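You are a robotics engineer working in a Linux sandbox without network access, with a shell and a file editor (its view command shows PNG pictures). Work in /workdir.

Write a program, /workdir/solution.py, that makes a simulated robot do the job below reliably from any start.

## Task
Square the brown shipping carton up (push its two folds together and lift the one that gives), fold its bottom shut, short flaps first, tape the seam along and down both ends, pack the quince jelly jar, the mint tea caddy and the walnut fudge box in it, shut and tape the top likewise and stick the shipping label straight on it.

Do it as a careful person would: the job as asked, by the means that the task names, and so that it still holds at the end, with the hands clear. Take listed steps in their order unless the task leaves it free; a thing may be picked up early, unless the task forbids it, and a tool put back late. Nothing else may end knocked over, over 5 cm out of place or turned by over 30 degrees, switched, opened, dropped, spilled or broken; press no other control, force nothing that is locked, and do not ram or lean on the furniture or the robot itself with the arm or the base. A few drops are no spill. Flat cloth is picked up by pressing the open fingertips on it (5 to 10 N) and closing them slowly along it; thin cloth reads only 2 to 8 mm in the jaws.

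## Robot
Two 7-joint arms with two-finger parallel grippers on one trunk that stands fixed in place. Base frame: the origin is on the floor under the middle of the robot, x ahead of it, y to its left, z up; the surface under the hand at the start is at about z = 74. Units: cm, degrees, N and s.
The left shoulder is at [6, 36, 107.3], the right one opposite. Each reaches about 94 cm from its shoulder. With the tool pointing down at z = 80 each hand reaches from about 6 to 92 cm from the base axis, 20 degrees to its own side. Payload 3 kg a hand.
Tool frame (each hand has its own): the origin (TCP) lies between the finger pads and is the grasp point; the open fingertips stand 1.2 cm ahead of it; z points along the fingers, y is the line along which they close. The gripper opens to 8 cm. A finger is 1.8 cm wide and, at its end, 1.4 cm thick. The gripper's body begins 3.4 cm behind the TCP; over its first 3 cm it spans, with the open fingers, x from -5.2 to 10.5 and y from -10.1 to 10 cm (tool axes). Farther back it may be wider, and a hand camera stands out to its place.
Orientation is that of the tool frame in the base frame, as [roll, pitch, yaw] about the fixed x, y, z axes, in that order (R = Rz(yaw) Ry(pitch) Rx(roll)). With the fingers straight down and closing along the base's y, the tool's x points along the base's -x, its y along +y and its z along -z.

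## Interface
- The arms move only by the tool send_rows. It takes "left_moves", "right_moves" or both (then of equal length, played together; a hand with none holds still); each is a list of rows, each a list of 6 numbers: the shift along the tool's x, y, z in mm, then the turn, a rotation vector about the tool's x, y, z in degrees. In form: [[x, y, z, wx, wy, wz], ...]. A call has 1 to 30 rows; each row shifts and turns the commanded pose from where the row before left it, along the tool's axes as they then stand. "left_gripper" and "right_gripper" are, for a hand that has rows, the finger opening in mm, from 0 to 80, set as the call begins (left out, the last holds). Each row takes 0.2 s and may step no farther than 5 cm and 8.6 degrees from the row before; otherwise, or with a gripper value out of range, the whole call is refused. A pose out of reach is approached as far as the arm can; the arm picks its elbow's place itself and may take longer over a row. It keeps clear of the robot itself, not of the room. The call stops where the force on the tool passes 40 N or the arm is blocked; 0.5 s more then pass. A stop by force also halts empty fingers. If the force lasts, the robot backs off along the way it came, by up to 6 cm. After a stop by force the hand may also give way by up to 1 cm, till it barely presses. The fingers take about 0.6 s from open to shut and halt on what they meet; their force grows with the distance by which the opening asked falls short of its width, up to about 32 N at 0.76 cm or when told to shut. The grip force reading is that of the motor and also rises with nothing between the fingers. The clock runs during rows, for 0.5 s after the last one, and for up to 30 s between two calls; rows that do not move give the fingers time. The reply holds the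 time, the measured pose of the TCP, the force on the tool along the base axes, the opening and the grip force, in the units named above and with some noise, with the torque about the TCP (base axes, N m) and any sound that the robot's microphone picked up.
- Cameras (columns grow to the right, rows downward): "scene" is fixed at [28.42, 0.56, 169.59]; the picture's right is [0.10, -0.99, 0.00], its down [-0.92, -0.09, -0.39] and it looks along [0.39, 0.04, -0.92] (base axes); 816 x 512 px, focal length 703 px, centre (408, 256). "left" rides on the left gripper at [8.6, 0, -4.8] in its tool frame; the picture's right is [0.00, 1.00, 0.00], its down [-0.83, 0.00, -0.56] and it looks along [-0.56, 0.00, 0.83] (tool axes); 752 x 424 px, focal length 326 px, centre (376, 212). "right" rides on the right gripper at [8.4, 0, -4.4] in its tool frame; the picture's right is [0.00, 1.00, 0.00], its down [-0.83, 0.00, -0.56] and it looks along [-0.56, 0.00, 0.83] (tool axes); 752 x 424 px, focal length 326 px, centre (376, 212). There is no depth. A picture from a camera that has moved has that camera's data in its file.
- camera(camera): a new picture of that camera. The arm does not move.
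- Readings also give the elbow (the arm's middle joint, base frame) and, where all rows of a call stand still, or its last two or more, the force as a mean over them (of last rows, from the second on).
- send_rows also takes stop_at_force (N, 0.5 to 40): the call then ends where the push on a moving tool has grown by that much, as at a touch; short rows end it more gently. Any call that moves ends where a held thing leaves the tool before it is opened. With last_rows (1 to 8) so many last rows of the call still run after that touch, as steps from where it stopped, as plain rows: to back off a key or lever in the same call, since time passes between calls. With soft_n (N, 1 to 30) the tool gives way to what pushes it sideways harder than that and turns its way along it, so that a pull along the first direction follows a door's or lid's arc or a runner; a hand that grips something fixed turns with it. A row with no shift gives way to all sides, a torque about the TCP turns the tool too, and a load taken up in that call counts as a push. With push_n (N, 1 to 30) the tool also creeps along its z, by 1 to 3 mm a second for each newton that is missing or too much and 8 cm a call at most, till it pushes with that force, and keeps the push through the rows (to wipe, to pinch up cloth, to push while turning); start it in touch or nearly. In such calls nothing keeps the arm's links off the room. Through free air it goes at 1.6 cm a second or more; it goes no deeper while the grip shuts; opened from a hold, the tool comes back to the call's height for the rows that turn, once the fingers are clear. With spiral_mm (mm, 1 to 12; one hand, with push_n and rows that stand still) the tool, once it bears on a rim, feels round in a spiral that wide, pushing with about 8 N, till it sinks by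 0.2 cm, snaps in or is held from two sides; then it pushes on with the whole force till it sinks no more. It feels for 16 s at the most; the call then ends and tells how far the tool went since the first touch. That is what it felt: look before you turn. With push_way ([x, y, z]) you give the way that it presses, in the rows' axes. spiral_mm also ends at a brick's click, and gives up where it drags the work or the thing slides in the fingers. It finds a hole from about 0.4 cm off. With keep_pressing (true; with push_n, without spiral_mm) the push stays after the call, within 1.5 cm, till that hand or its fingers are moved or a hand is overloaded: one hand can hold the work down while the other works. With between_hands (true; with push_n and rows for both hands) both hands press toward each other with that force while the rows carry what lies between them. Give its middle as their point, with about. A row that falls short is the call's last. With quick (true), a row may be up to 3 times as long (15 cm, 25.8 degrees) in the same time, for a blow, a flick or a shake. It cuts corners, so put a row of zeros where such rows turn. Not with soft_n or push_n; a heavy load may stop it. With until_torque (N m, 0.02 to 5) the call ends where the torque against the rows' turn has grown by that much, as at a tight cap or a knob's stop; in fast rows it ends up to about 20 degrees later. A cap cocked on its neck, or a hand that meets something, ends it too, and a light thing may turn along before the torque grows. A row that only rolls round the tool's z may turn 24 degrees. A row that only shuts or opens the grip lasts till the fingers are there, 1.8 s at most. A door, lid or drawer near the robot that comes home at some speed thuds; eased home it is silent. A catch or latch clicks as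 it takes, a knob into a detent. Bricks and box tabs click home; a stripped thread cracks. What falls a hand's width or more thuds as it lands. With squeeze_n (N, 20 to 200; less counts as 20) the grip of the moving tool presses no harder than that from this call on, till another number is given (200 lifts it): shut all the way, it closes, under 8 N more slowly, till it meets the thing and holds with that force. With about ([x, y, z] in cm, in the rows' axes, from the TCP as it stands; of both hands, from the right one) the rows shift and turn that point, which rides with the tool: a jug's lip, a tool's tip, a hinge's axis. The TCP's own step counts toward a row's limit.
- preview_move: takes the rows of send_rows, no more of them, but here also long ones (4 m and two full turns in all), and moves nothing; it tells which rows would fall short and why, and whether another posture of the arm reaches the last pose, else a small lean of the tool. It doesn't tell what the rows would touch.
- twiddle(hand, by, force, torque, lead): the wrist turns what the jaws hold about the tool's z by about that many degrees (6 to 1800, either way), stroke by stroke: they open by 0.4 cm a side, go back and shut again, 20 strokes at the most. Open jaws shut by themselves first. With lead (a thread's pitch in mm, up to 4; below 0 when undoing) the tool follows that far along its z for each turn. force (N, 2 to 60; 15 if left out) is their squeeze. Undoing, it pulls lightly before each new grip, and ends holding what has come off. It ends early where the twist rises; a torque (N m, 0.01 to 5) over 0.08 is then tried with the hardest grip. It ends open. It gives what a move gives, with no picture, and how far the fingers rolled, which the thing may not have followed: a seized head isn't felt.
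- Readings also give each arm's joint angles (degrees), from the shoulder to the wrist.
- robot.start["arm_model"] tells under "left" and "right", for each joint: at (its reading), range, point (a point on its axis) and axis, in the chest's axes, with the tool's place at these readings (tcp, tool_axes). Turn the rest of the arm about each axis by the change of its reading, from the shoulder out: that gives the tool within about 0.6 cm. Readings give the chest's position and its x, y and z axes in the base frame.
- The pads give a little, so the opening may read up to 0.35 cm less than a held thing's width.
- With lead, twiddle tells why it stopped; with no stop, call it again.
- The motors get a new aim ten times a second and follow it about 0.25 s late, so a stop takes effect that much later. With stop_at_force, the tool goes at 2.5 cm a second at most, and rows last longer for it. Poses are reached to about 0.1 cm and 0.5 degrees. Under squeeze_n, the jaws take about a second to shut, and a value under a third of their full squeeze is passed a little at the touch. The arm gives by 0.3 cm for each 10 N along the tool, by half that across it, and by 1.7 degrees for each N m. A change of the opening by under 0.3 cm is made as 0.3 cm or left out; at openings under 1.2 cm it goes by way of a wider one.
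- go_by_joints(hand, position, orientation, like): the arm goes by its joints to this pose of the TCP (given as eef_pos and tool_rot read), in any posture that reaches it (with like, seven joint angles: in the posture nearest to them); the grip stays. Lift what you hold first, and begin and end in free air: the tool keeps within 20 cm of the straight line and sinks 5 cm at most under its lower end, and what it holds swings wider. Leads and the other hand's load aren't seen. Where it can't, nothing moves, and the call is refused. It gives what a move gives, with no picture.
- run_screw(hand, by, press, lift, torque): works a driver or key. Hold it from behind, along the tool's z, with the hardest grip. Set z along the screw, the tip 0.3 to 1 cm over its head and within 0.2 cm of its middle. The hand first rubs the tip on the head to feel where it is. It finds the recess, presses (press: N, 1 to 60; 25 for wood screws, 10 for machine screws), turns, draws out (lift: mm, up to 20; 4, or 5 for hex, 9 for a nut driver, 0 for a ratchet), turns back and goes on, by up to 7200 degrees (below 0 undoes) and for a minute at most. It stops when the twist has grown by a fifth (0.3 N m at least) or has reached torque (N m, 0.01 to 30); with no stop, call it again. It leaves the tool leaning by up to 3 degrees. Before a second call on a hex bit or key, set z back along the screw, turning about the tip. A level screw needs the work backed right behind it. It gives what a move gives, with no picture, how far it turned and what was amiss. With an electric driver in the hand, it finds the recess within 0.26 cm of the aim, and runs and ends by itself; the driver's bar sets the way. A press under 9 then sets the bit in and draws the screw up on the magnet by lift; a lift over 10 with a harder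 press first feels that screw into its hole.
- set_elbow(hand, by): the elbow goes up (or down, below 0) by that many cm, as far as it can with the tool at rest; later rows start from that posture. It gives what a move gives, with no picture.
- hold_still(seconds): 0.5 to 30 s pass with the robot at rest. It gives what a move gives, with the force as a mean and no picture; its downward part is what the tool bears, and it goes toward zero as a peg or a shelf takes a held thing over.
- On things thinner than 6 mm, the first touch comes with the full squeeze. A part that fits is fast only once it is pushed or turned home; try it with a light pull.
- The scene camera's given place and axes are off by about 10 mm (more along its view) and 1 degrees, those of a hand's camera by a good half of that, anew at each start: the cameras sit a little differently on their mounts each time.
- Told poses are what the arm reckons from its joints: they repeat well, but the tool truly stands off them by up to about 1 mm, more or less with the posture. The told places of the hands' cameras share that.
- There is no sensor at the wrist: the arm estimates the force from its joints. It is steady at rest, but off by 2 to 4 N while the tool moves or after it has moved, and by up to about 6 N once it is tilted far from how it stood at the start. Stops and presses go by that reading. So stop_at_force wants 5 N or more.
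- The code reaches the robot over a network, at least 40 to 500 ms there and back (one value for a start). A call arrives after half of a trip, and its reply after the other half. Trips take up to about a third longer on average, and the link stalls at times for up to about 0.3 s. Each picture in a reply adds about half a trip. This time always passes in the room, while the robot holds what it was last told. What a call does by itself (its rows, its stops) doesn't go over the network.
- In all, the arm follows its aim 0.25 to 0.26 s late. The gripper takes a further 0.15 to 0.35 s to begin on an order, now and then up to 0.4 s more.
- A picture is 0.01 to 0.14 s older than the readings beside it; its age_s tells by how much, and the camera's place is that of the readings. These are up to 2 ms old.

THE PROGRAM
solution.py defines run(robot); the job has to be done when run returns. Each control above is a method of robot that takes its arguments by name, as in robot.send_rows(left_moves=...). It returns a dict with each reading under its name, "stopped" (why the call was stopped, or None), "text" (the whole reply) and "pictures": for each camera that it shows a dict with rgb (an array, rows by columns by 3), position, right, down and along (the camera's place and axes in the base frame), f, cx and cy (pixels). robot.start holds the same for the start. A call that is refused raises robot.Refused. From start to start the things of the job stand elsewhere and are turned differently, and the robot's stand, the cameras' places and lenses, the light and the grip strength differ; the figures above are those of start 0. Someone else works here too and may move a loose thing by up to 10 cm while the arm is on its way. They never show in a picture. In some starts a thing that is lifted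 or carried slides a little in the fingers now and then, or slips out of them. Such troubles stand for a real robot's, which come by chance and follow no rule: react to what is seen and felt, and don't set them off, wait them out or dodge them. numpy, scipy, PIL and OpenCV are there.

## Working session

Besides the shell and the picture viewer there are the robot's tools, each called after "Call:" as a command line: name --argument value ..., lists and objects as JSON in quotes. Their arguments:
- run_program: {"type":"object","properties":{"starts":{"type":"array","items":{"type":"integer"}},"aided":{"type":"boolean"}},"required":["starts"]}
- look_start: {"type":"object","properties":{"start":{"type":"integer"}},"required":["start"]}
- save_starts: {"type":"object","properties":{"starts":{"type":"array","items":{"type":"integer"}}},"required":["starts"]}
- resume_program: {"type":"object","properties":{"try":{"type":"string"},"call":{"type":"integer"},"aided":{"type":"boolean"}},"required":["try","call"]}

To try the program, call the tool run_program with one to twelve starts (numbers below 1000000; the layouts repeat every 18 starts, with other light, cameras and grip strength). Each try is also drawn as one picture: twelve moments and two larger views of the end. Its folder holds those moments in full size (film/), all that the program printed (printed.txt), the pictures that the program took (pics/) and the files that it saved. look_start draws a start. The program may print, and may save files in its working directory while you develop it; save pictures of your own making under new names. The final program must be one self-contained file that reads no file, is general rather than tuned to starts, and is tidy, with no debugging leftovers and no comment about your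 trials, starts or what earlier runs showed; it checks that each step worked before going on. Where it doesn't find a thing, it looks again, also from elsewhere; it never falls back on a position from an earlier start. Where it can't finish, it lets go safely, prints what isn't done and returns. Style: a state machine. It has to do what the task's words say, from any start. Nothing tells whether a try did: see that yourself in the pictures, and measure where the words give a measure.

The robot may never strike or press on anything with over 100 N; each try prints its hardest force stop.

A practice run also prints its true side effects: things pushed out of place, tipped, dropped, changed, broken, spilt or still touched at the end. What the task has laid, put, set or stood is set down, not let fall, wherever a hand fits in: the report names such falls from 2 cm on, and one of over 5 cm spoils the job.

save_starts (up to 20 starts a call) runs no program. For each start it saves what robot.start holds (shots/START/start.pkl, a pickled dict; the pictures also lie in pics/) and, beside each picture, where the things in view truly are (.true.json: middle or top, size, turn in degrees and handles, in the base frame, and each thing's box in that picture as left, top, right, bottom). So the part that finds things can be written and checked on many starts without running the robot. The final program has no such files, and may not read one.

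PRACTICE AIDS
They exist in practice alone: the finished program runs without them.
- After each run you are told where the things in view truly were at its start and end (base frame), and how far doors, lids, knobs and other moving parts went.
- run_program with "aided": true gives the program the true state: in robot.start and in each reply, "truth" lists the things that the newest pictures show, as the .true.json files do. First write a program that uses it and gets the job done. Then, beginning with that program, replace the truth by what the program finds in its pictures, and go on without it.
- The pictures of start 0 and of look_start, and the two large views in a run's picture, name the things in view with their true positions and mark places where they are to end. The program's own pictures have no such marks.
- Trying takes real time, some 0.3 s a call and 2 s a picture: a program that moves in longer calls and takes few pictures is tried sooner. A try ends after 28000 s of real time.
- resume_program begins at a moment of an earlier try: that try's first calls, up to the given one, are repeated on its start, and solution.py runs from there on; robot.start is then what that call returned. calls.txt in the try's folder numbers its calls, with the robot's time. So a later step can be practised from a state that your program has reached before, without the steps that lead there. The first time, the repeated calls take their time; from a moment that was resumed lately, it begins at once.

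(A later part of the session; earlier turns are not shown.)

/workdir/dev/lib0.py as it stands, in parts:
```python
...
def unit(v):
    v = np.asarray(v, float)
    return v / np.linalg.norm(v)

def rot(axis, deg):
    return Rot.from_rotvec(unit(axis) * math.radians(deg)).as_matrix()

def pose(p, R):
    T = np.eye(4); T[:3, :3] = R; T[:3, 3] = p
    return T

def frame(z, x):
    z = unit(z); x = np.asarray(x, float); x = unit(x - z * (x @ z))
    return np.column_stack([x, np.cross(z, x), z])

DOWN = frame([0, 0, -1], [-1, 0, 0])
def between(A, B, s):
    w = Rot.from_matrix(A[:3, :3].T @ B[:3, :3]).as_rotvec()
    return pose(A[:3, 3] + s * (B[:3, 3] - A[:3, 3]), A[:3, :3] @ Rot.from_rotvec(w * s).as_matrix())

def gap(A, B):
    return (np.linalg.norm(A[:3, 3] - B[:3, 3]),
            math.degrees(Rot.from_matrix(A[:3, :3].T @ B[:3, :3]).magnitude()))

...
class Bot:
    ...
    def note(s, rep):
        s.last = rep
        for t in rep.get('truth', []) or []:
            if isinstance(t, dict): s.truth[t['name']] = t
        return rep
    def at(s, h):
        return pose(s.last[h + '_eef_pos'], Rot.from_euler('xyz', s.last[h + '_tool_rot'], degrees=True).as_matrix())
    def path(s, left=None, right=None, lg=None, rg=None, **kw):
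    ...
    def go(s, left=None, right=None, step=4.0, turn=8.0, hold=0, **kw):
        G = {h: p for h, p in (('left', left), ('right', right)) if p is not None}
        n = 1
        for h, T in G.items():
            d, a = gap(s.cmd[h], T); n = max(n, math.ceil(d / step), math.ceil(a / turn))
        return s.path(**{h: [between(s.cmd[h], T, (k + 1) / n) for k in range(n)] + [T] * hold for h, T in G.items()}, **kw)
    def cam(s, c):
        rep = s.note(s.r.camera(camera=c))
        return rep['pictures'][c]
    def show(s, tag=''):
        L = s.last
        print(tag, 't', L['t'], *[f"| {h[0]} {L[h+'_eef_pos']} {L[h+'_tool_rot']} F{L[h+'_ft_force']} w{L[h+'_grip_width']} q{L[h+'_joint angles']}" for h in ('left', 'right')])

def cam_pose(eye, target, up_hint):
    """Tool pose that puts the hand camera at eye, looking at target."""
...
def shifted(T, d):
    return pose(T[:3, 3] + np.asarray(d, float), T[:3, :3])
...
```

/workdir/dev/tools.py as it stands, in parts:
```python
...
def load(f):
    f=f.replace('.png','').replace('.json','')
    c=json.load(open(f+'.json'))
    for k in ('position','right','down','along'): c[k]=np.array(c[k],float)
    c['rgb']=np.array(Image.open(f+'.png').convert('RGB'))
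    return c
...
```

```bash
cd /workdir; cat > dev/kin.py <<'E'
import pickle, math, numpy as np
from scipy.spatial.transform import Rotation as Rot
exec(open('/workdir/dev/lib0.py').read())
_d = pickle.load(open('/workdir/shots/0/start.pkl', 'rb'))
CHEST = np.array(_d['chest position'])
def _rod(a, t):
    K = np.array([[0, -a[2], a[1]], [a[2], 0, -a[0]], [-a[1], a[0], 0]])
    return np.eye(3) + math.sin(t) * K + (1 - math.cos(t)) * K @ K
class Arm:
    def __init__(s, h):
        m = _d['arm_model'][h]; s.h = h
        s.q0 = np.array(m['at']); s.rng = np.array(m['range'])
        s.P = np.array(m['point']) + CHEST; s.A = np.array([unit(a) for a in m['axis']])
        U, _, V = np.linalg.svd(np.array(m['tool_axes']).T)
        s.T0 = pose(np.array(m['tcp']) + CHEST, U @ V)
    def fk(s, q):
        R = np.eye(3); t = np.zeros(3); P = []; A = []
        for i in range(7):
            P.append(R @ s.P[i] + t); A.append(R @ s.A[i])
            Ri = _rod(s.A[i], math.radians(q[i] - s.q0[i]))
            t = R @ (s.P[i] - Ri @ s.P[i]) + t; R = R @ Ri
        return pose(R @ s.T0[:3, 3] + t, R @ s.T0[:3, :3]), np.array(P), np.array(A)
    def ik(s, T, q, it=80, pull=0.0):
        q = np.array(q, float); mid = s.rng.mean(1); half = (s.rng[:, 1] - s.rng[:, 0]) / 2
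        for k in range(it):
            F, P, A = s.fk(q)
            e = np.r_[(T[:3, 3] - F[:3, 3]) / 30, Rot.from_matrix(T[:3, :3] @ F[:3, :3].T).as_rotvec()]
            if np.linalg.norm(e) < 1e-3 and (k > 10 or not pull): break
            J = np.vstack([np.cross(A, F[:3, 3] - P).T / 30, A.T])
            W = np.ones(7)
            for _ in range(2):
                Jw = J * W; Ji = Jw.T @ np.linalg.inv(Jw @ Jw.T + 1e-4 * np.eye(6))
                x = (q - mid) / half
                dq = W * (Ji @ e + (np.eye(7) - Ji @ Jw) @ (-pull * x ** 9))
                dq = np.degrees(dq); dq *= min(1, 15 / (np.abs(dq).max() + 1e-9))
                bad = (q + dq < s.rng[:, 0]) | (q + dq > s.rng[:, 1])
                if not bad.any(): break
                W[bad] = 0.02
            q = np.clip(q + dq, s.rng[:, 0], s.rng[:, 1])
        F = s.fk(q)[0]
        return q, gap(F, T)
    def track(s, Ts, q, pull=0.2):
        out = []; T0 = s.fk(q)[0]
        for T in Ts:
            d, a = gap(T0, T); n = max(1, math.ceil(d / 4), math.ceil(a / 8))
            for k in range(n): q, e = s.ik(between(T0, T, (k + 1) / n), q, 25, pull)
            out.append((q, e)); T0 = T
        return out
    def margin(s, q): return np.minimum(q - s.rng[:, 0], s.rng[:, 1] - q).min()
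LA, RA = Arm('left'), Arm('right')
E
python3 - <<'E'
import sys; sys.path.insert(0,'dev')
from kin import *
np.set_printoptions(precision=0,suppress=True,linewidth=200)
print(RA.fk([44.2, 17.1, -7.5, 120.8, -43.9, 65.9, 59.0])[0][:3,3], LA.fk([21.0, 33.0, 2.4, 93.9, -1.5, 53.2, 113.8])[0][:3,3])
for p in ([55,-10,81],[60,-10,81],[68,-10,81],[62,-10,103],[70,0,103],[62,5,98]):
  for yaw in (0,30,60,90):
    out=[]
    for tilt in (45,60,75,90):
        R=rot([0,0,1],yaw)@rot([0,1,0],-tilt)@DOWN
        (q,e),=RA.track([pose(p,R)],RA.q0)
        out.append('%d:%s'%(tilt, 'm%.0f'%RA.margin(q) if e[0]<.2 and e[1]<1 else 'no'))
    print(p,yaw,out,q,RA.fk(q)[1][3])
E
```

```text
[ 54. -14.  93.] [69.  9. 92.]
[55, -10, 81] 0 ['45:m11', '60:no', '75:m0', '90:no'] [ -28.   66.   55.  141. -164.  103.  119.] [ 36. -44. 116.]
[55, -10, 81] 30 ['45:no', '60:no', '75:no', '90:no'] [ 92.  38. -57. 155.   6. -33.  28.] [ 12. -13. 129.]
[55, -10, 81] 60 ['45:m8', '60:m4', '75:m33', '90:m29'] [  -4.   40.   15.  134.  127.   78. -180.] [ 33. -36. 126.]
[55, -10, 81] 90 ['45:m47', '60:m49', '75:m50', '90:m45'] [ -15.   48.   22.  119.   86.   75. -164.] [ 34. -40. 123.]
[60, -10, 81] 0 ['45:m6', '60:no', '75:no', '90:no'] [ -28.   66.   54.  134. -164.   96.  119.] [ 36. -44. 116.]
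[60, -10, 81] 30 ['45:no', '60:no', '75:no', '90:no'] [-43.  52.  67. 147.   9. -33. -49.] [ 31. -49. 124.]
[60, -10, 81] 60 ['45:m16', '60:m10', '75:m3', '90:no'] [-47.  99.  51. 109. -91. -33. -21.] [ 31. -54.  97.]
[60, -10, 81] 90 ['45:m54', '60:m55', '75:m51', '90:m45'] [ -19.   54.   27.  110.   80.   71. -158.] [ 35. -42. 120.]
[68, -10, 81] 0 ['45:m12', '60:m2', '75:m0', '90:no'] [ 86.  99. -57. 105.  64. -33.  43.] [15. -6. 98.]
[68, -10, 81] 30 ['45:m4', '60:no', '75:no', '90:no'] [-40.  99.  60. 110. -48. -33. -60.] [ 34. -50.  98.]
[68, -10, 81] 60 ['45:m27', '60:m20', '75:m9', '90:no'] [ -37.   99.   54.   85. -108.  -33.    7.] [ 34. -49.  98.]
[68, -10, 81] 90 ['45:m48', '60:m43', '75:m39', '90:m34'] [ -23.   65.   35.   93.   69.   66. -147.] [ 37. -44. 114.]
[62, -10, 103] 0 ['45:m28', '60:m5', '75:m12', '90:no'] [ -50.   54.   83.  140. -164.   84.  119.] [ 29. -51. 125.]
[62, -10, 103] 30 ['45:m25', '60:m0', '75:no', '90:no'] [-57.  36.  85. 151.   6. -33. -38.] [ 23. -48. 132.]
[62, -10, 103] 60 ['45:m47', '60:m47', '75:m44', '90:m38'] [  -2.   11.   16.  133.  126.   64. -153.] [ 20. -34. 137.]
[62, -10, 103] 90 ['45:m57', '60:m56', '75:m56', '90:m56'] [  -8.   23.   15.  118.   91.   82. -140.] [ 26. -37. 133.]
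[70, 0, 103] 0 ['45:m42', '60:m4', '75:m12', '90:m1'] [ -27.   60.   73.  115. -163.   80.  116.] [ 35. -42. 121.]
[70, 0, 103] 30 ['45:m33', '60:m9', '75:no', '90:no'] [ 47.  26. -21. 118.  -2. -33.  10.] [ 22. -23. 132.]
[70, 0, 103] 60 ['45:m48', '60:m35', '75:m45', '90:m40'] [ -17.   34.   45.  108.  124.   42. -161.] [ 29. -37. 130.]
[70, 0, 103] 90 ['45:m67', '60:m65', '75:m62', '90:m58'] [ -12.   41.   35.   95.   84.   64. -133.] [ 32. -37. 127.]
[62, 5, 98] 0 ['45:m22', '60:m18', '75:m21', '90:m9'] [103.  90. -68. 101.  98. -22.  -3.] [  6.  -3. 104.]
[62, 5, 98] 30 ['45:m24', '60:m1', '75:no', '90:no'] [106.  80. -79. 132.   3. -33.  76.] [  5.  -4. 111.]
[62, 5, 98] 60 ['45:m33', '60:m12', '75:m3', '90:m1'] [-33.  93.  75. 122. -28. -32. -70.] [ 37. -46. 103.]
[62, 5, 98] 90 ['45:m65', '60:m66', '75:m65', '90:m61'] [  -8.   38.   35.  108.   94.   61. -145.] [ 31. -35. 128.]
```

```bash
cd /workdir; cat >> dev/lib0.py <<'E'

def gun_state(b):
    g = b.truth.get('red tape gun')
    return {k: v for k, v in g.items() if k not in ('name', 'size')} if g else None
def others(b):
    return [t for t in b.last.get('truth', []) if 'tape' in t['name'] and 'gun' not in t['name']]
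E
cat > dev/g1.py <<'E'
ROLLER = np.array([-18.0, -3.0, 0.0])
def run(robot):
    b = Bot(robot)
    g = b.truth['red tape gun']; a = math.radians(g['yaw'])
    u = np.array([math.cos(a), math.sin(a), 0]); v = np.array([-u[1], u[0], 0])
    p = np.array(g['centre']) - 5.2 * u - 1.75 * v; p[2] = 78.2
    R = frame([0, 0, -1], -u)
    b.go(right=pose(p + [0, 0, 12], R), left=pose([55, 30, 105], DOWN), rg=50)
    b.go(right=pose(p, R), step=1.5); b.cam('right')
    b.go(right=pose(p, R), hold=4, rg=0); print(b.last['right_grip_width'], b.last['right_gripper_force'], b.last['right_ft_force'], gun_state(b))
    b.go(right=pose(p + [0, 0, 3], R), step=.5, hold=3); print(b.last['right_ft_force'], b.last['right_wrist_torque'], gun_state(b))
    b.go(right=pose(p + [0, 0, 24], R), step=2, hold=3); print(b.last['right_ft_force'], b.last['right_wrist_torque'], gun_state(b))
    b.cam('right')
    b.go(right=pose([62, -15, 104], frame([0, 1, 0], [-1, 0, 0])), turn=5); b.show()
    b.go(right=pose([68, 0, 100], frame([0, 1, 0], [0, 0, 1])), turn=5, hold=3); b.show(); print(gun_state(b))
    b.go(left=cam_pose([62, 22, 90], [66, 0, 80], [0, -1, 0])); b.show()
    b.cam('left'); b.cam('scene'); b.cam('right')
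E
cat dev/lib0.py dev/g1.py > solution.py
```

```text
(no output)
```

Call:
run_program --starts '[0]' --aided true

```text
start 0: the program ran to its end; ended at 25 s after 13 calls; force stops 0; side effects: pc gun is still touched; picture: runs/014_start0/film.png
truly, at the start (base frame, cm): brown shipping carton middle [64.2, 11.5, 74.2], turned -90.0 degrees; quince jelly jar middle [81.8, 33.3, 78.7], turned 83.0 degrees; brown shipping carton inside top [59.7, 11.5, 81.8], turned -90.0 degrees; mint tea caddy middle [72.4, 34.5, 78.9], turned 83.0 degrees; walnut fudge box middle [62.9, 35.7, 77.2], turned 83.0 degrees; shipping label middle [70.7, -21.8, 82.7], turned -86.0 degrees; label feeder middle [73.3, -21.6, 78.9], turned -86.0 degrees; brown shipping carton back wall middle [64.2, -3.5, 75.1], turned to 178.0 degrees (shut 90.0, open 0.0); brown shipping carton back top flap middle [73.1, -3.5, 75.1], turned to 0.0 degrees (shut 90.0, open 0.0); red tape gun middle [63.2, -34.8, 78.1], turned 4.0 degrees; brown shipping carton back bottom flap middle [55.3, -3.5, 75.1], turned to 0.0 degrees (shut 90.0, open 0.0); mailing board middle [64.3, -29.5, 74.6], turned -86.0 degrees; brown shipping carton left bottom flap middle [55.7, 15.0, 74.8], turned to 0.0 degrees (shut 90.0, open 0.0); gift board middle [72.4, 34.5, 74.6], turned 83.0 degrees; brown shipping carton left wall middle [64.2, 15.0, 74.8], turned to 2.0 degrees (shut 90.0, open 0.0); brown shipping carton front bottom flap middle [55.3, 11.5, 74.2], turned to 0.0 degrees (shut 90.0, open 0.0)
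truly, at the end (base frame, cm): quince jelly jar middle [81.8, 33.3, 78.7], turned 83.0 degrees; brown shipping carton inside top [59.7, 11.5, 81.8], turned -90.0 degrees; mint tea caddy middle [72.4, 34.5, 78.9], turned 83.0 degrees; walnut fudge box middle [62.9, 35.7, 77.2], turned 83.0 degrees; shipping label middle [70.7, -21.8, 82.7], turned -86.0 degrees; red tape gun middle [69.9, 0.1, 94.8], turned -49.0 degrees; brown shipping carton left wall middle [64.2, 15.0, 74.8], turned to 2.0 degrees (shut 90.0, open 0.0); brown shipping carton left bottom flap middle [55.7, 15.0, 74.8], turned to 0.0 degrees (shut 90.0, open 0.0); brown shipping carton front bottom flap middle [55.3, 11.5, 74.2], turned to 0.0 degrees (shut 90.0, open 0.0); brown shipping carton left top flap middle [72.7, 15.0, 74.8], turned to 0.0 degrees (shut 90.0, open 0.0); brown shipping carton front top flap middle [73.1, 11.5, 74.2], turned to 0.0 degrees (shut 90.0, open 0.0); brown shipping carton back wall middle [64.2, -3.5, 75.1], turned to 178.0 degrees (shut 90.0, open 0.0); brown shipping carton back bottom flap middle [55.3, -3.5, 75.1], turned to 0.0 degrees (shut 90.0, open 0.0); brown shipping carton back top flap middle [73.1, -3.5, 75.1], turned to 0.0 degrees (shut 90.0, open 0.0); gift board middle [72.4, 34.5, 74.6], turned 83.0 degrees; label feeder middle [73.3, -21.6, 78.9], turned -86.0 degrees
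truly, parts that move: brown shipping carton back wall turns from 90 (shut) to 0 (open) degrees: 178 at the start, 178 to 178 on the way, 178 at the end; brown shipping carton back top flap turns from 90 (shut) to 0 (open) degrees: 0 at the start, 0 to 0 on the way, 0 at the end; brown shipping carton back bottom flap turns from 90 (shut) to 0 (open) degrees: 0 at the start, 0 to 0 on the way, 0 at the end; brown shipping carton left bottom flap turns from 90 (shut) to 0 (open) degrees: 0 at the start, 0 to 0 on the way, 0 at the end; brown shipping carton left wall turns from 90 (shut) to 0 (open) degrees: 2 at the start, 2 to 2 on the way, 2 at the end; brown shipping carton front bottom flap turns from 90 (shut) to 0 (open) degrees: 0 at the start, 0 to 0 on the way, 0 at the end; brown shipping carton left top flap turns from 90 (shut) to 0 (open) degrees: 0 at the start, 0 to 0 on the way, 0 at the end; brown shipping carton right wall turns from 90 (shut) to 0 (open) degrees: 2 at the start, 2 to 2 on the way, 2 at the end
2.21 32.2 [-2.2, 2.2, 8.9] {'centre': [63.2, -34.8, 78.1], 'yaw': 4.0, 'tilt': 0, 'foot_top_z': [75.2, 81.0], 'handles': [[54.0, -37.2, 78.1]]}
[-0.9, 0.8, -5.3] [-0.19, 0.25, -0.1] {'centre': [63.2, -34.8, 81.1], 'yaw': 4.0, 'tilt': 0, 'foot_top_z': [78.2, 84.1], 'handles': [[54.0, -37.2, 81.1]]}
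[1.4, 3.4, -5.8] [-0.4, 0.45, -0.01] {'centre': [63.2, -34.8, 102.1], 'yaw': 4.0, 'tilt': 0, 'foot_top_z': [99.2, 105.1], 'handles': [[54.0, -37.2, 102.1]]}
 t 16.7 | l [55.0, 30.07, 105.0] [-180.0, 0.0, -179.9] F[-1.1, -0.3, 0.4] w7.99 q[0.0, -7.8, 6.7, 130.8, 1.1, 57.0, 6.2] | r [62.0, -15.0, 104.08] [89.9, -0.1, 179.8] F[1.8, 1.1, -1.5] w2.21 q[-3.7, 20.2, 4.4, 118.6, 89.6, 88.5, -48.7]
 t 21.4 | l [55.02, 30.09, 104.99] [-180.0, -0.1, -179.9] F[-0.9, -0.1, 0.3] w7.99 q[0.0, -7.8, 6.7, 130.8, 1.1, 57.0, 6.2] | r [68.1, 0.02, 100.02] [128.0, -89.8, 141.9] F[1.9, 0.8, -3.6] w2.21 q[5.5, 36.6, 12.0, 99.3, 96.1, 74.1, 42.7]
{'centre': [69.8, 0.1, 94.8], 'yaw': -50.0, 'tilt': 90, 'foot_top_z': [79.4, 110.2], 'handles': [[68.1, 0.2, 104.2]]}
 t 24.7 | l [61.96, 12.34, 90.22] [155.2, 27.5, 77.9] F[-1.6, 1.7, -1.2] w7.99 q[-8.6, 22.3, 34.6, 127.1, 63.1, 9.1, -135.9] | r [68.11, -0.01, 100.02] [127.0, -89.8, 142.9] F[2.9, 1.5, -2.7] w2.21 q[5.5, 36.6, 12.0, 99.3, 96.1, 74.1, 42.7]
```

```bash
cd /workdir; ls; cat dev/lib0.py; cat dev/g1.py; ls runs; ls runs/014_start0 runs/014_start0/pics
```

```text
dev
pics
runs
shots
solution.py
start0
tmp
import math
import numpy as np
import cv2
from scipy.spatial.transform import Rotation as Rot

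def unit(v):
    v = np.asarray(v, float)
    return v / np.linalg.norm(v)

def rot(axis, deg):
    return Rot.from_rotvec(unit(axis) * math.radians(deg)).as_matrix()

def pose(p, R):
    T = np.eye(4); T[:3, :3] = R; T[:3, 3] = p
    return T

def frame(z, x):
    z = unit(z); x = np.asarray(x, float); x = unit(x - z * (x @ z))
    return np.column_stack([x, np.cross(z, x), z])

DOWN = frame([0, 0, -1], [-1, 0, 0])

def between(A, B, s):
    w = Rot.from_matrix(A[:3, :3].T @ B[:3, :3]).as_rotvec()
    return pose(A[:3, 3] + s * (B[:3, 3] - A[:3, 3]), A[:3, :3] @ Rot.from_rotvec(w * s).as_matrix())

def gap(A, B):
    return (np.linalg.norm(A[:3, 3] - B[:3, 3]),
            math.degrees(Rot.from_matrix(A[:3, :3].T @ B[:3, :3]).magnitude()))

def row(A, B):
    d = A[:3, :3].T @ (B[:3, 3] - A[:3, 3]) * 10
    w = np.degrees(Rot.from_matrix(A[:3, :3].T @ B[:3, :3]).as_rotvec())
    return [float(v) for v in (*d, *w)]

class Bot:
    def __init__(s, robot):
        s.r = robot; s.last = robot.start; s.truth = {}
        s.note(robot.start)
        s.cmd = {h: s.at(h) for h in ('left', 'right')}
    def note(s, rep):
        s.last = rep
        for t in rep.get('truth', []) or []:
            if isinstance(t, dict): s.truth[t['name']] = t
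        return rep
    def at(s, h):
        return pose(s.last[h + '_eef_pos'], Rot.from_euler('xyz', s.last[h + '_tool_rot'], degrees=True).as_matrix())
    def path(s, left=None, right=None, lg=None, rg=None, **kw):
        P = {h: p for h, p in (('left', left), ('right', right)) if p is not None}
        n = max(len(p) for p in P.values())
        for h in P: P[h] = list(P[h]) + [P[h][-1]] * (n - len(P[h]))
        for i in range(0, n, 30):
            a = dict(kw)
            for h, p in P.items():
                q = [s.cmd[h]] + p[i:i + 30]
                a[h + '_moves'] = [row(q[k], q[k + 1]) for k in range(len(q) - 1)]
                s.cmd[h] = q[-1]
            if lg is not None: a['left_gripper'] = lg
            if rg is not None: a['right_gripper'] = rg
            rep = s.note(s.r.send_rows(**a))
            if rep['stopped']:
                print('STOP', rep['stopped'][:75])
                for h in P: s.cmd[h] = s.at(h)
                break
        return rep
    def go(s, left=None, right=None, step=4.0, turn=8.0, hold=0, **kw):
        G = {h: p for h, p in (('left', left), ('right', right)) if p is not None}
        n = 1
        for h, T in G.items():
            d, a = gap(s.cmd[h], T); n = max(n, math.ceil(d / step), math.ceil(a / turn))
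        return s.path(**{h: [between(s.cmd[h], T, (k + 1) / n) for k in range(n)] + [T] * hold for h, T in G.items()}, **kw)
    def cam(s, c):
        rep = s.note(s.r.camera(camera=c))
        return rep['pictures'][c]
    def show(s, tag=''):
        L = s.last
        print(tag, 't', L['t'], *[f"| {h[0]} {L[h+'_eef_pos']} {L[h+'_tool_rot']} F{L[h+'_ft_force']} w{L[h+'_grip_width']} q{L[h+'_joint angles']}" for h in ('left', 'right')])

def cam_pose(eye, target, up_hint):
    """Tool pose that puts the hand camera at eye, looking at target."""
    a = unit(np.subtract(target, eye))
    d = np.asarray(up_hint, float); d = unit(d - a * (d @ a))
    Rc = np.column_stack([np.cross(d, a), d, a])
    Rt = np.column_stack([[0, 1, 0], unit([-0.827, 0, -0.562]), unit([-0.562, 0, 0.827])])
    R = Rc @ Rt.T
    return pose(np.asarray(eye) - R @ np.array([8.5, 0, -4.6]), R)


ORDER = ['right wall', 'back wall', 'left wall'] + [f'{w} {e} flap' for e in ('bottom', 'top') for w in ('left', 'right', 'front', 'back')]
def carton_state(b):
    T = {t['name']: t for t in b.last.get('truth', [])}
    c = T.get('brown shipping carton')
    s = f"C{c['centre']} y{c['yaw']:g} t{c['tilt']}".replace(', ', ',') if c else 'C?'
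    v = [('%d' % T['brown shipping carton ' + n]['now']) if 'brown shipping carton ' + n in T else '-' for n in ORDER]
    return s + ' W ' + ','.join(v[:3]) + ' B ' + ','.join(v[3:7]) + ' T ' + ','.join(v[7:])

def brief(b, tag=''):
    L = b.last
    f = lambda v: ','.join('%.1f' % x for x in v)
    snd = [l for l in L['text'].split('\n') if 'sound' in l or 'hear' in l]
    print(tag, carton_state(b), '|L', f(L['left_eef_pos']), 'F', f(L['left_ft_force']), '|R', f(L['right_eef_pos']), 'F', f(L['right_ft_force']), *snd)

def place(R, p_tool, p_world):
    return pose(np.asarray(p_world, float) - R @ np.asarray(p_tool, float), R)
def shifted(T, d):
    return pose(T[:3, 3] + np.asarray(d, float), T[:3, :3])
def ang(b, n='left wall'):
    return b.truth['brown shipping carton ' + n]['now']

def gun_state(b):
    g = b.truth.get('red tape gun')
    return {k: v for k, v in g.items() if k not in ('name', 'size')} if g else None
def others(b):
    return [t for t in b.last.get('truth', []) if 'tape' in t['name'] and 'gun' not in t['name']]
ROLLER = np.array([-18.0, -3.0, 0.0])
def run(robot):
    b = Bot(robot)
    g = b.truth['red tape gun']; a = math.radians(g['yaw'])
    u = np.array([math.cos(a), math.sin(a), 0]); v = np.array([-u[1], u[0], 0])
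    p = np.array(g['centre']) - 5.2 * u - 1.75 * v; p[2] = 78.2
    R = frame([0, 0, -1], -u)
    b.go(right=pose(p + [0, 0, 12], R), left=pose([55, 30, 105], DOWN), rg=50)
    b.go(right=pose(p, R), step=1.5); b.cam('right')
    b.go(right=pose(p, R), hold=4, rg=0); print(b.last['right_grip_width'], b.last['right_gripper_force'], b.last['right_ft_force'], gun_state(b))
    b.go(right=pose(p + [0, 0, 3], R), step=.5, hold=3); print(b.last['right_ft_force'], b.last['right_wrist_torque'], gun_state(b))
    b.go(right=pose(p + [0, 0, 24], R), step=2, hold=3); print(b.last['right_ft_force'], b.last['right_wrist_torque'], gun_state(b))
    b.cam('right')
    b.go(right=pose([62, -15, 104], frame([0, 1, 0], [-1, 0, 0])), turn=5); b.show()
    b.go(right=pose([68, 0, 100], frame([0, 1, 0], [0, 0, 1])), turn=5, hold=3); b.show(); print(gun_state(b))
    b.go(left=cam_pose([62, 22, 90], [66, 0, 80], [0, -1, 0])); b.show()
    b.cam('left'); b.cam('scene'); b.cam('right')
002_start1
003_start0
004_start6
005_start14
006_start14
007_start6
008_start6
009_start6
010_start6
011_start6
012_start6
013_start6
014_start0
runs/014_start0:
calls.txt
film
film.png
pics
printed.txt
solution.py

runs/014_start0/pics:
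000_left.json
000_left.png
000_right.json
000_right.png
000_scene.json
000_scene.png
003_right.json
003_right.png
009_right.json
009_right.png
014_left.json
014_left.png
015_scene.json
015_scene.png
016_right.json
016_right.png
```

View /workdir/runs/014_start0/pics/014_left.png

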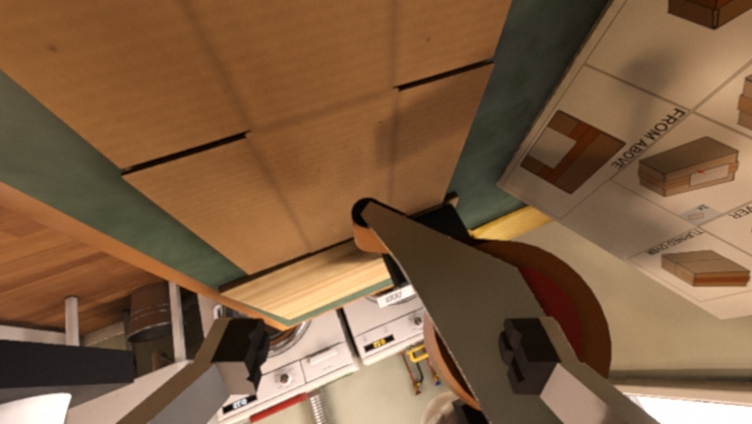

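View /workdir/start0/pics/000_scene.png

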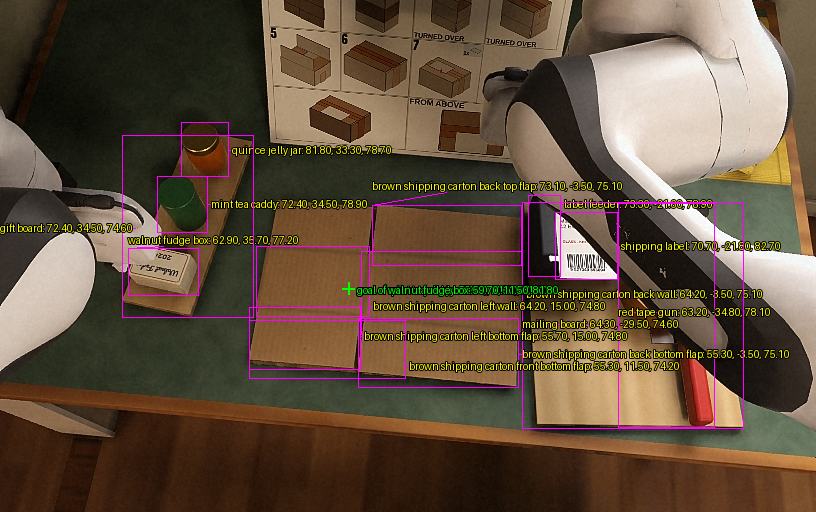

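```bash
cd /workdir; cat runs/014_start0/calls.txt | cut -c1-150; cat runs/014_start0/printed.txt | cut -c1-400; python3 -c "
import json
for t in json.load(open('shots/0/pics/000_scene.true.json')): print(t)" | cut -c1-330
```

```text
1 2.2 s send_rows
2 4.3 s send_rows
3 4.4 s camera
4 6.5 s send_rows
5 8.9 s send_rows
6 12.2 s send_rows
7 12.3 s camera
8 16.7 s send_rows
9 21.4 s send_rows
10 24.7 s send_rows
11 24.8 s camera
12 24.9 s camera
13 25.0 s camera
2.21 32.2 [-2.2, 2.2, 8.9] {'centre': [63.2, -34.8, 78.1], 'yaw': 4.0, 'tilt': 0, 'foot_top_z': [75.2, 81.0], 'handles': [[54.0, -37.2, 78.1]]}
[-0.9, 0.8, -5.3] [-0.19, 0.25, -0.1] {'centre': [63.2, -34.8, 81.1], 'yaw': 4.0, 'tilt': 0, 'foot_top_z': [78.2, 84.1], 'handles': [[54.0, -37.2, 81.1]]}
[1.4, 3.4, -5.8] [-0.4, 0.45, -0.01] {'centre': [63.2, -34.8, 102.1], 'yaw': 4.0, 'tilt': 0, 'foot_top_z': [99.2, 105.1], 'handles': [[54.0, -37.2, 102.1]]}
 t 16.7 | l [55.0, 30.07, 105.0] [-180.0, 0.0, -179.9] F[-1.1, -0.3, 0.4] w7.99 q[0.0, -7.8, 6.7, 130.8, 1.1, 57.0, 6.2] | r [62.0, -15.0, 104.08] [89.9, -0.1, 179.8] F[1.8, 1.1, -1.5] w2.21 q[-3.7, 20.2, 4.4, 118.6, 89.6, 88.5, -48.7]
 t 21.4 | l [55.02, 30.09, 104.99] [-180.0, -0.1, -179.9] F[-0.9, -0.1, 0.3] w7.99 q[0.0, -7.8, 6.7, 130.8, 1.1, 57.0, 6.2] | r [68.1, 0.02, 100.02] [128.0, -89.8, 141.9] F[1.9, 0.8, -3.6] w2.21 q[5.5, 36.6, 12.0, 99.3, 96.1, 74.1, 42.7]
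{'centre': [69.8, 0.1, 94.8], 'yaw': -50.0, 'tilt': 90, 'foot_top_z': [79.4, 110.2], 'handles': [[68.1, 0.2, 104.2]]}
 t 24.7 | l [61.96, 12.34, 90.22] [155.2, 27.5, 77.9] F[-1.6, 1.7, -1.2] w7.99 q[-8.6, 22.3, 34.6, 127.1, 63.1, 9.1, -135.9] | r [68.11, -0.01, 100.02] [127.0, -89.8, 142.9] F[2.9, 1.5, -2.7] w2.21 q[5.5, 36.6, 12.0, 99.3, 96.1, 74.1, 42.7]
time_s
things
```

```bash
cd /workdir; cat > dev/g2.py <<'EOF'
def st(b, tag):
    L = b.last
    print(tag, 'R', L['right_eef_pos'], 'F', L['right_ft_force'], 'T', L['right_wrist_torque'], 'C', b.truth['brown shipping carton']['centre'], [l for l in L['text'].split('\n') if 'sound' in l or 'hear' in l], others(b))
def run(robot):
    b = Bot.__new__(Bot); b.r = robot; b.truth = {}; b.note(robot.start); b.note(robot.hold_still(seconds=0.5))
    b.cmd = {h: b.at(h) for h in ('left', 'right')}
    R = frame([0, 1, 0], [0, 0, 1])
    b.go(left=cam_pose([66, 20, 86], [68, 0, 77], [0, 0, -1]), right=pose([76, 0, 98], R)); b.cam('left'); b.cam('scene')
    b.go(right=pose([76, 0, 98], R), hold=2); st(b, 'above')
    b.go(right=pose([76, 0, 93], R), step=.4, stop_at_force=6); st(b, 'touch')
    T = shifted(b.cmd['right'], [0, 0, -.4])
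    b.go(right=T, hold=3); st(b, 'press'); b.cam('left')
    for k in range(1, 6):
        b.go(right=shifted(T, [-2 * k, 0, 0]), step=.5); st(b, 'pull')
    b.cam('left'); b.cam('scene')
    print(b.last['text'])
EOF
cat dev/lib0.py dev/g2.py > solution.py
```

```text
(no output)
```

Call:
resume_program --try "runs/014_start0" --call 13 --aided true

```text
start 0: the program ran to its end; ended at 43 s after 15 calls; force stops 0; side effects: pc gun is still touched; picture: runs/015_start0/film.png
truly, at the start (base frame, cm): brown shipping carton middle [64.2, 11.5, 74.2], turned -90.0 degrees; quince jelly jar middle [81.8, 33.3, 78.7], turned 83.0 degrees; brown shipping carton inside top [59.7, 11.5, 81.8], turned -90.0 degrees; mint tea caddy middle [72.4, 34.5, 78.9], turned 83.0 degrees; walnut fudge box middle [62.9, 35.7, 77.2], turned 83.0 degrees; shipping label middle [70.7, -21.8, 82.7], turned -86.0 degrees; label feeder middle [73.3, -21.6, 78.9], turned -86.0 degrees; brown shipping carton back wall middle [64.2, -3.5, 75.1], turned to 178.0 degrees (shut 90.0, open 0.0); brown shipping carton back top flap middle [73.1, -3.5, 75.1], turned to 0.0 degrees (shut 90.0, open 0.0); red tape gun middle [63.2, -34.8, 78.1], turned 4.0 degrees; brown shipping carton back bottom flap middle [55.3, -3.5, 75.1], turned to 0.0 degrees (shut 90.0, open 0.0); mailing board middle [64.3, -29.5, 74.6], turned -86.0 degrees; brown shipping carton left bottom flap middle [55.7, 15.0, 74.8], turned to 0.0 degrees (shut 90.0, open 0.0); gift board middle [72.4, 34.5, 74.6], turned 83.0 degrees; brown shipping carton left wall middle [64.2, 15.0, 74.8], turned to 2.0 degrees (shut 90.0, open 0.0); brown shipping carton front bottom flap middle [55.3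, 11.5, 74.2], turned to 0.0 degrees (shut 90.0, open 0.0)
truly, at the end (base frame, cm): quince jelly jar middle [81.8, 33.3, 78.7], turned 83.0 degrees; brown shipping carton inside top [59.7, 11.5, 81.9], turned -90.0 degrees; mint tea caddy middle [72.4, 34.5, 78.9], turned 83.0 degrees; walnut fudge box middle [62.9, 35.7, 77.2], turned 83.0 degrees; shipping label middle [70.7, -21.8, 82.7], turned -86.0 degrees; red tape gun middle [62.9, 0.2, 90.6], turned 159.0 degrees; brown shipping carton left wall middle [64.2, 15.0, 74.8], turned to 2.0 degrees (shut 90.0, open 0.0); brown shipping carton left bottom flap middle [55.7, 15.0, 74.8], turned to 0.0 degrees (shut 90.0, open 0.0); brown shipping carton left top flap middle [72.7, 15.0, 74.8], turned to 0.0 degrees (shut 90.0, open 0.0); brown shipping carton front bottom flap middle [55.3, 11.5, 74.2], turned to 0.0 degrees (shut 90.0, open 0.0); brown shipping carton front top flap middle [73.1, 11.5, 74.2], turned to 0.0 degrees (shut 90.0, open 0.0); brown shipping carton back wall middle [64.2, -3.5, 75.1], turned to 178.0 degrees (shut 90.0, open 0.0); brown shipping carton back bottom flap middle [55.3, -3.5, 75.1], turned to 0.5 degrees (shut 90.0, open 0.0); brown shipping carton back top flap middle [73.1, -3.5, 75.1], turned to 0.0 degrees (shut 90.0, open 0.0); gift board middle [72.4, 34.5, 74.6], turned 83.0 degrees; label feeder middle [73.3, -21.6, 78.9], turned -86.0 degrees
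truly, parts that move: brown shipping carton back wall turns from 90 (shut) to 0 (open) degrees: 178 at the start, 178 to 178 on the way, 178 at the end; brown shipping carton back top flap turns from 90 (shut) to 0 (open) degrees: 0 at the start, 0 to 0 on the way, 0 at the end; brown shipping carton back bottom flap turns from 90 (shut) to 0 (open) degrees: 0 at the start, 0 to 0.5 on the way, 0.5 at the end; brown shipping carton left bottom flap turns from 90 (shut) to 0 (open) degrees: 0 at the start, 0 to 0 on the way, 0 at the end; brown shipping carton left wall turns from 90 (shut) to 0 (open) degrees: 2 at the start, 2 to 2 on the way, 2 at the end; brown shipping carton front bottom flap turns from 90 (shut) to 0 (open) degrees: 0 at the start, 0 to 0 on the way, 0 at the end; brown shipping carton left top flap turns from 90 (shut) to 0 (open) degrees: 0 at the start, 0 to 0 on the way, 0 at the end; brown shipping carton front top flap turns from 90 (shut) to 0 (open) degrees: 0 at the start, 0 to 0 on the way, 0 at the end
above R [71.16, -0.06, 99.26] F [1.6, 0.8, -2.1] T [-0.5, 0.14, -0.09] C [64.2, 11.5, 74.2] [] []
STOP stopped in row 11 (right hand): the force on the tool changed by as much as
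touch R [71.24, -0.06, 95.82] F [2.6, 0.2, -1.0] T [-0.57, 0.09, 0.16] C [64.2, 11.5, 74.2] [] []
press R [71.21, -0.06, 95.82] F [4.2, -1.1, 5.6] T [-0.48, 0.22, 0.17] C [64.2, 11.5, 74.2] [] []
pull R [69.2, 0.02, 95.8] F [2.7, 0.9, 4.6] T [-0.05, 0.29, -0.1] C [64.2, 11.5, 74.2] [] []
pull R [67.22, 0.03, 95.8] F [3.1, 3.1, 5.1] T [-0.2, 0.35, 0.06] C [64.2, 11.5, 74.2] [] []
pull R [65.25, 0.01, 95.8] F [4.9, 0.0, 6.4] T [-0.38, 0.26, 0.27] C [64.2, 11.5, 74.2] [] []
pull R [63.28, 0.05, 95.81] F [4.2, 1.7, 6.3] T [-0.29, 0.38, 0.11] C [64.2, 11.5, 74.2] [] []
pull R [61.2, 0.04, 95.8] F [4.5, 0.7, 4.6] T [-0.11, 0.36, 0.2] C [64.2, 11.5, 74.2] [] []
taken
```

```bash
cd /workdir; cat runs/015_start0/calls.txt | tail -16; ls runs/015_start0/pics; python3 tmp/mont.py tmp/m.png 2 0.8 runs/015_start0/pics/*_left.png runs/015_start0/pics/*scene.png >/dev/null; cat tmp/mont.py
```

```text
13 25.0 s camera
14 26.0 s hold_still
15 30.1 s send_rows
16 30.2 s camera
17 30.3 s camera
18 31.4 s send_rows
19 34.3 s send_rows
20 35.6 s send_rows
21 35.7 s camera
22 37.1 s send_rows
23 38.4 s send_rows
24 39.8 s send_rows
25 41.1 s send_rows
26 42.5 s send_rows
27 42.5 s camera
28 42.6 s camera
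017_right.json
017_right.png
021_left.json
021_left.png
022_scene.json
022_scene.png
027_left.json
027_left.png
034_left.json
034_left.png
035_scene.json
035_scene.png
import sys
from PIL import Image, ImageDraw
def mont(files,out,cols=3,scale=1.0,labels=None):
    ims=[Image.open(f).convert('RGB') for f in files]
    w,h=ims[0].size; w=int(w*scale);h=int(h*scale)
    rows=(len(ims)+cols-1)//cols
    M=Image.new('RGB',(w*cols,h*rows))
    for i,im in enumerate(ims):
        im=im.resize((w,h),Image.LANCZOS)
        ImageDraw.Draw(im).text((3,3),labels[i] if labels else files[i],fill=(255,255,0))
        M.paste(im,((i%cols)*w,(i//cols)*h))
    M.save(out)
if __name__=='__main__':
    mont(sys.argv[4:],sys.argv[1],int(sys.argv[2]),float(sys.argv[3]))
```

View /workdir/tmp/m.png

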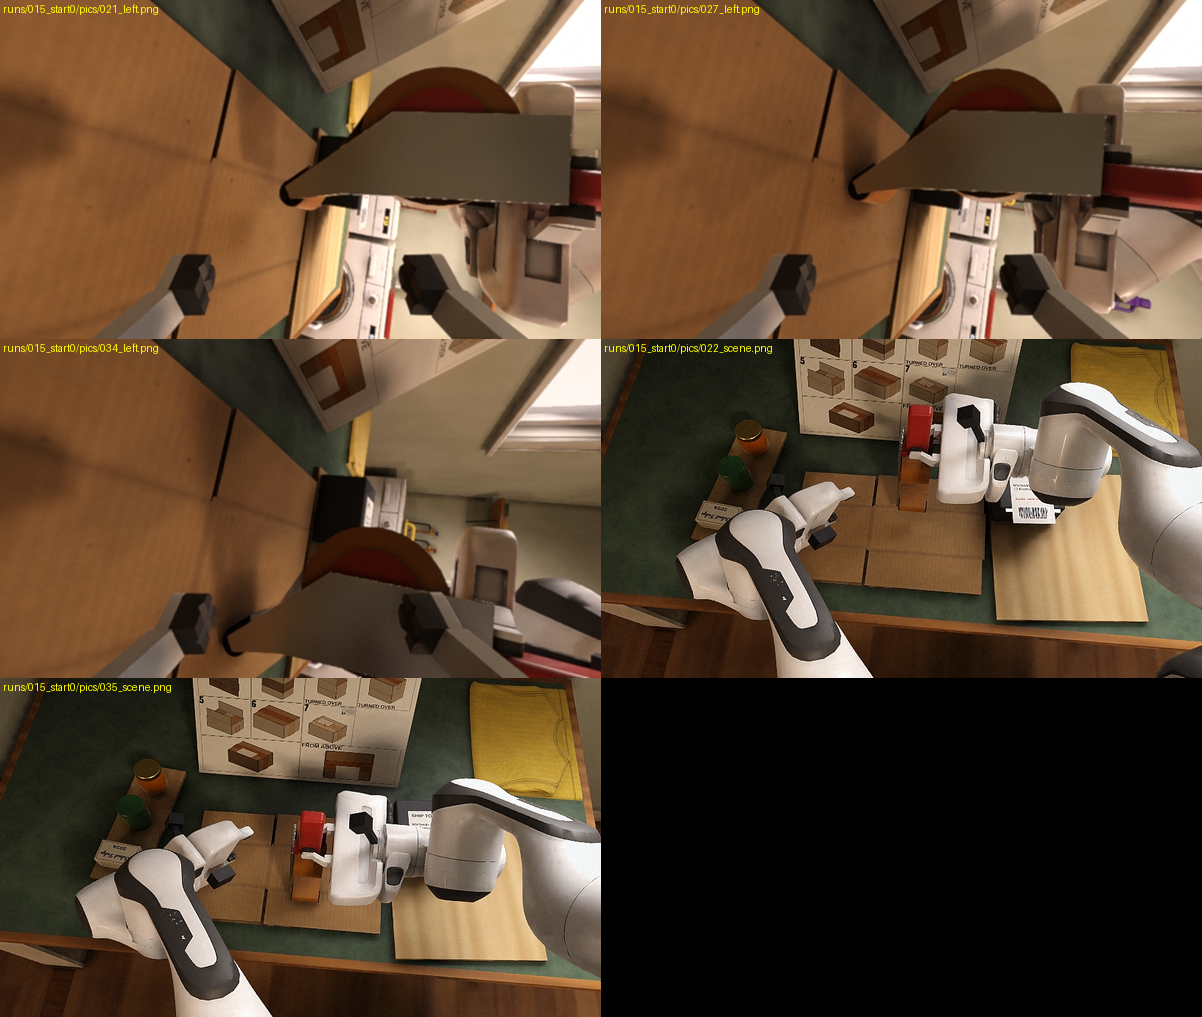

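```bash
cd /workdir; python3 -c "
from PIL import Image
a=Image.open('runs/015_start0/pics/021_left.png').crop((320,170,470,290)).resize((600,480),Image.BICUBIC)
b=Image.open('runs/015_start0/pics/034_left.png').crop((230,280,380,400)).resize((600,480),Image.BICUBIC)
c=Image.open('runs/015_start0/pics/035_scene.png').crop((340,150,490,330)).resize((400,480),Image.BICUBIC)
M=Image.new('RGB',(1600,480));M.paste(a,(0,0));M.paste(b,(600,0));M.paste(c,(1200,0));M.save('tmp/m.png')"
```

```text
(no output)
```

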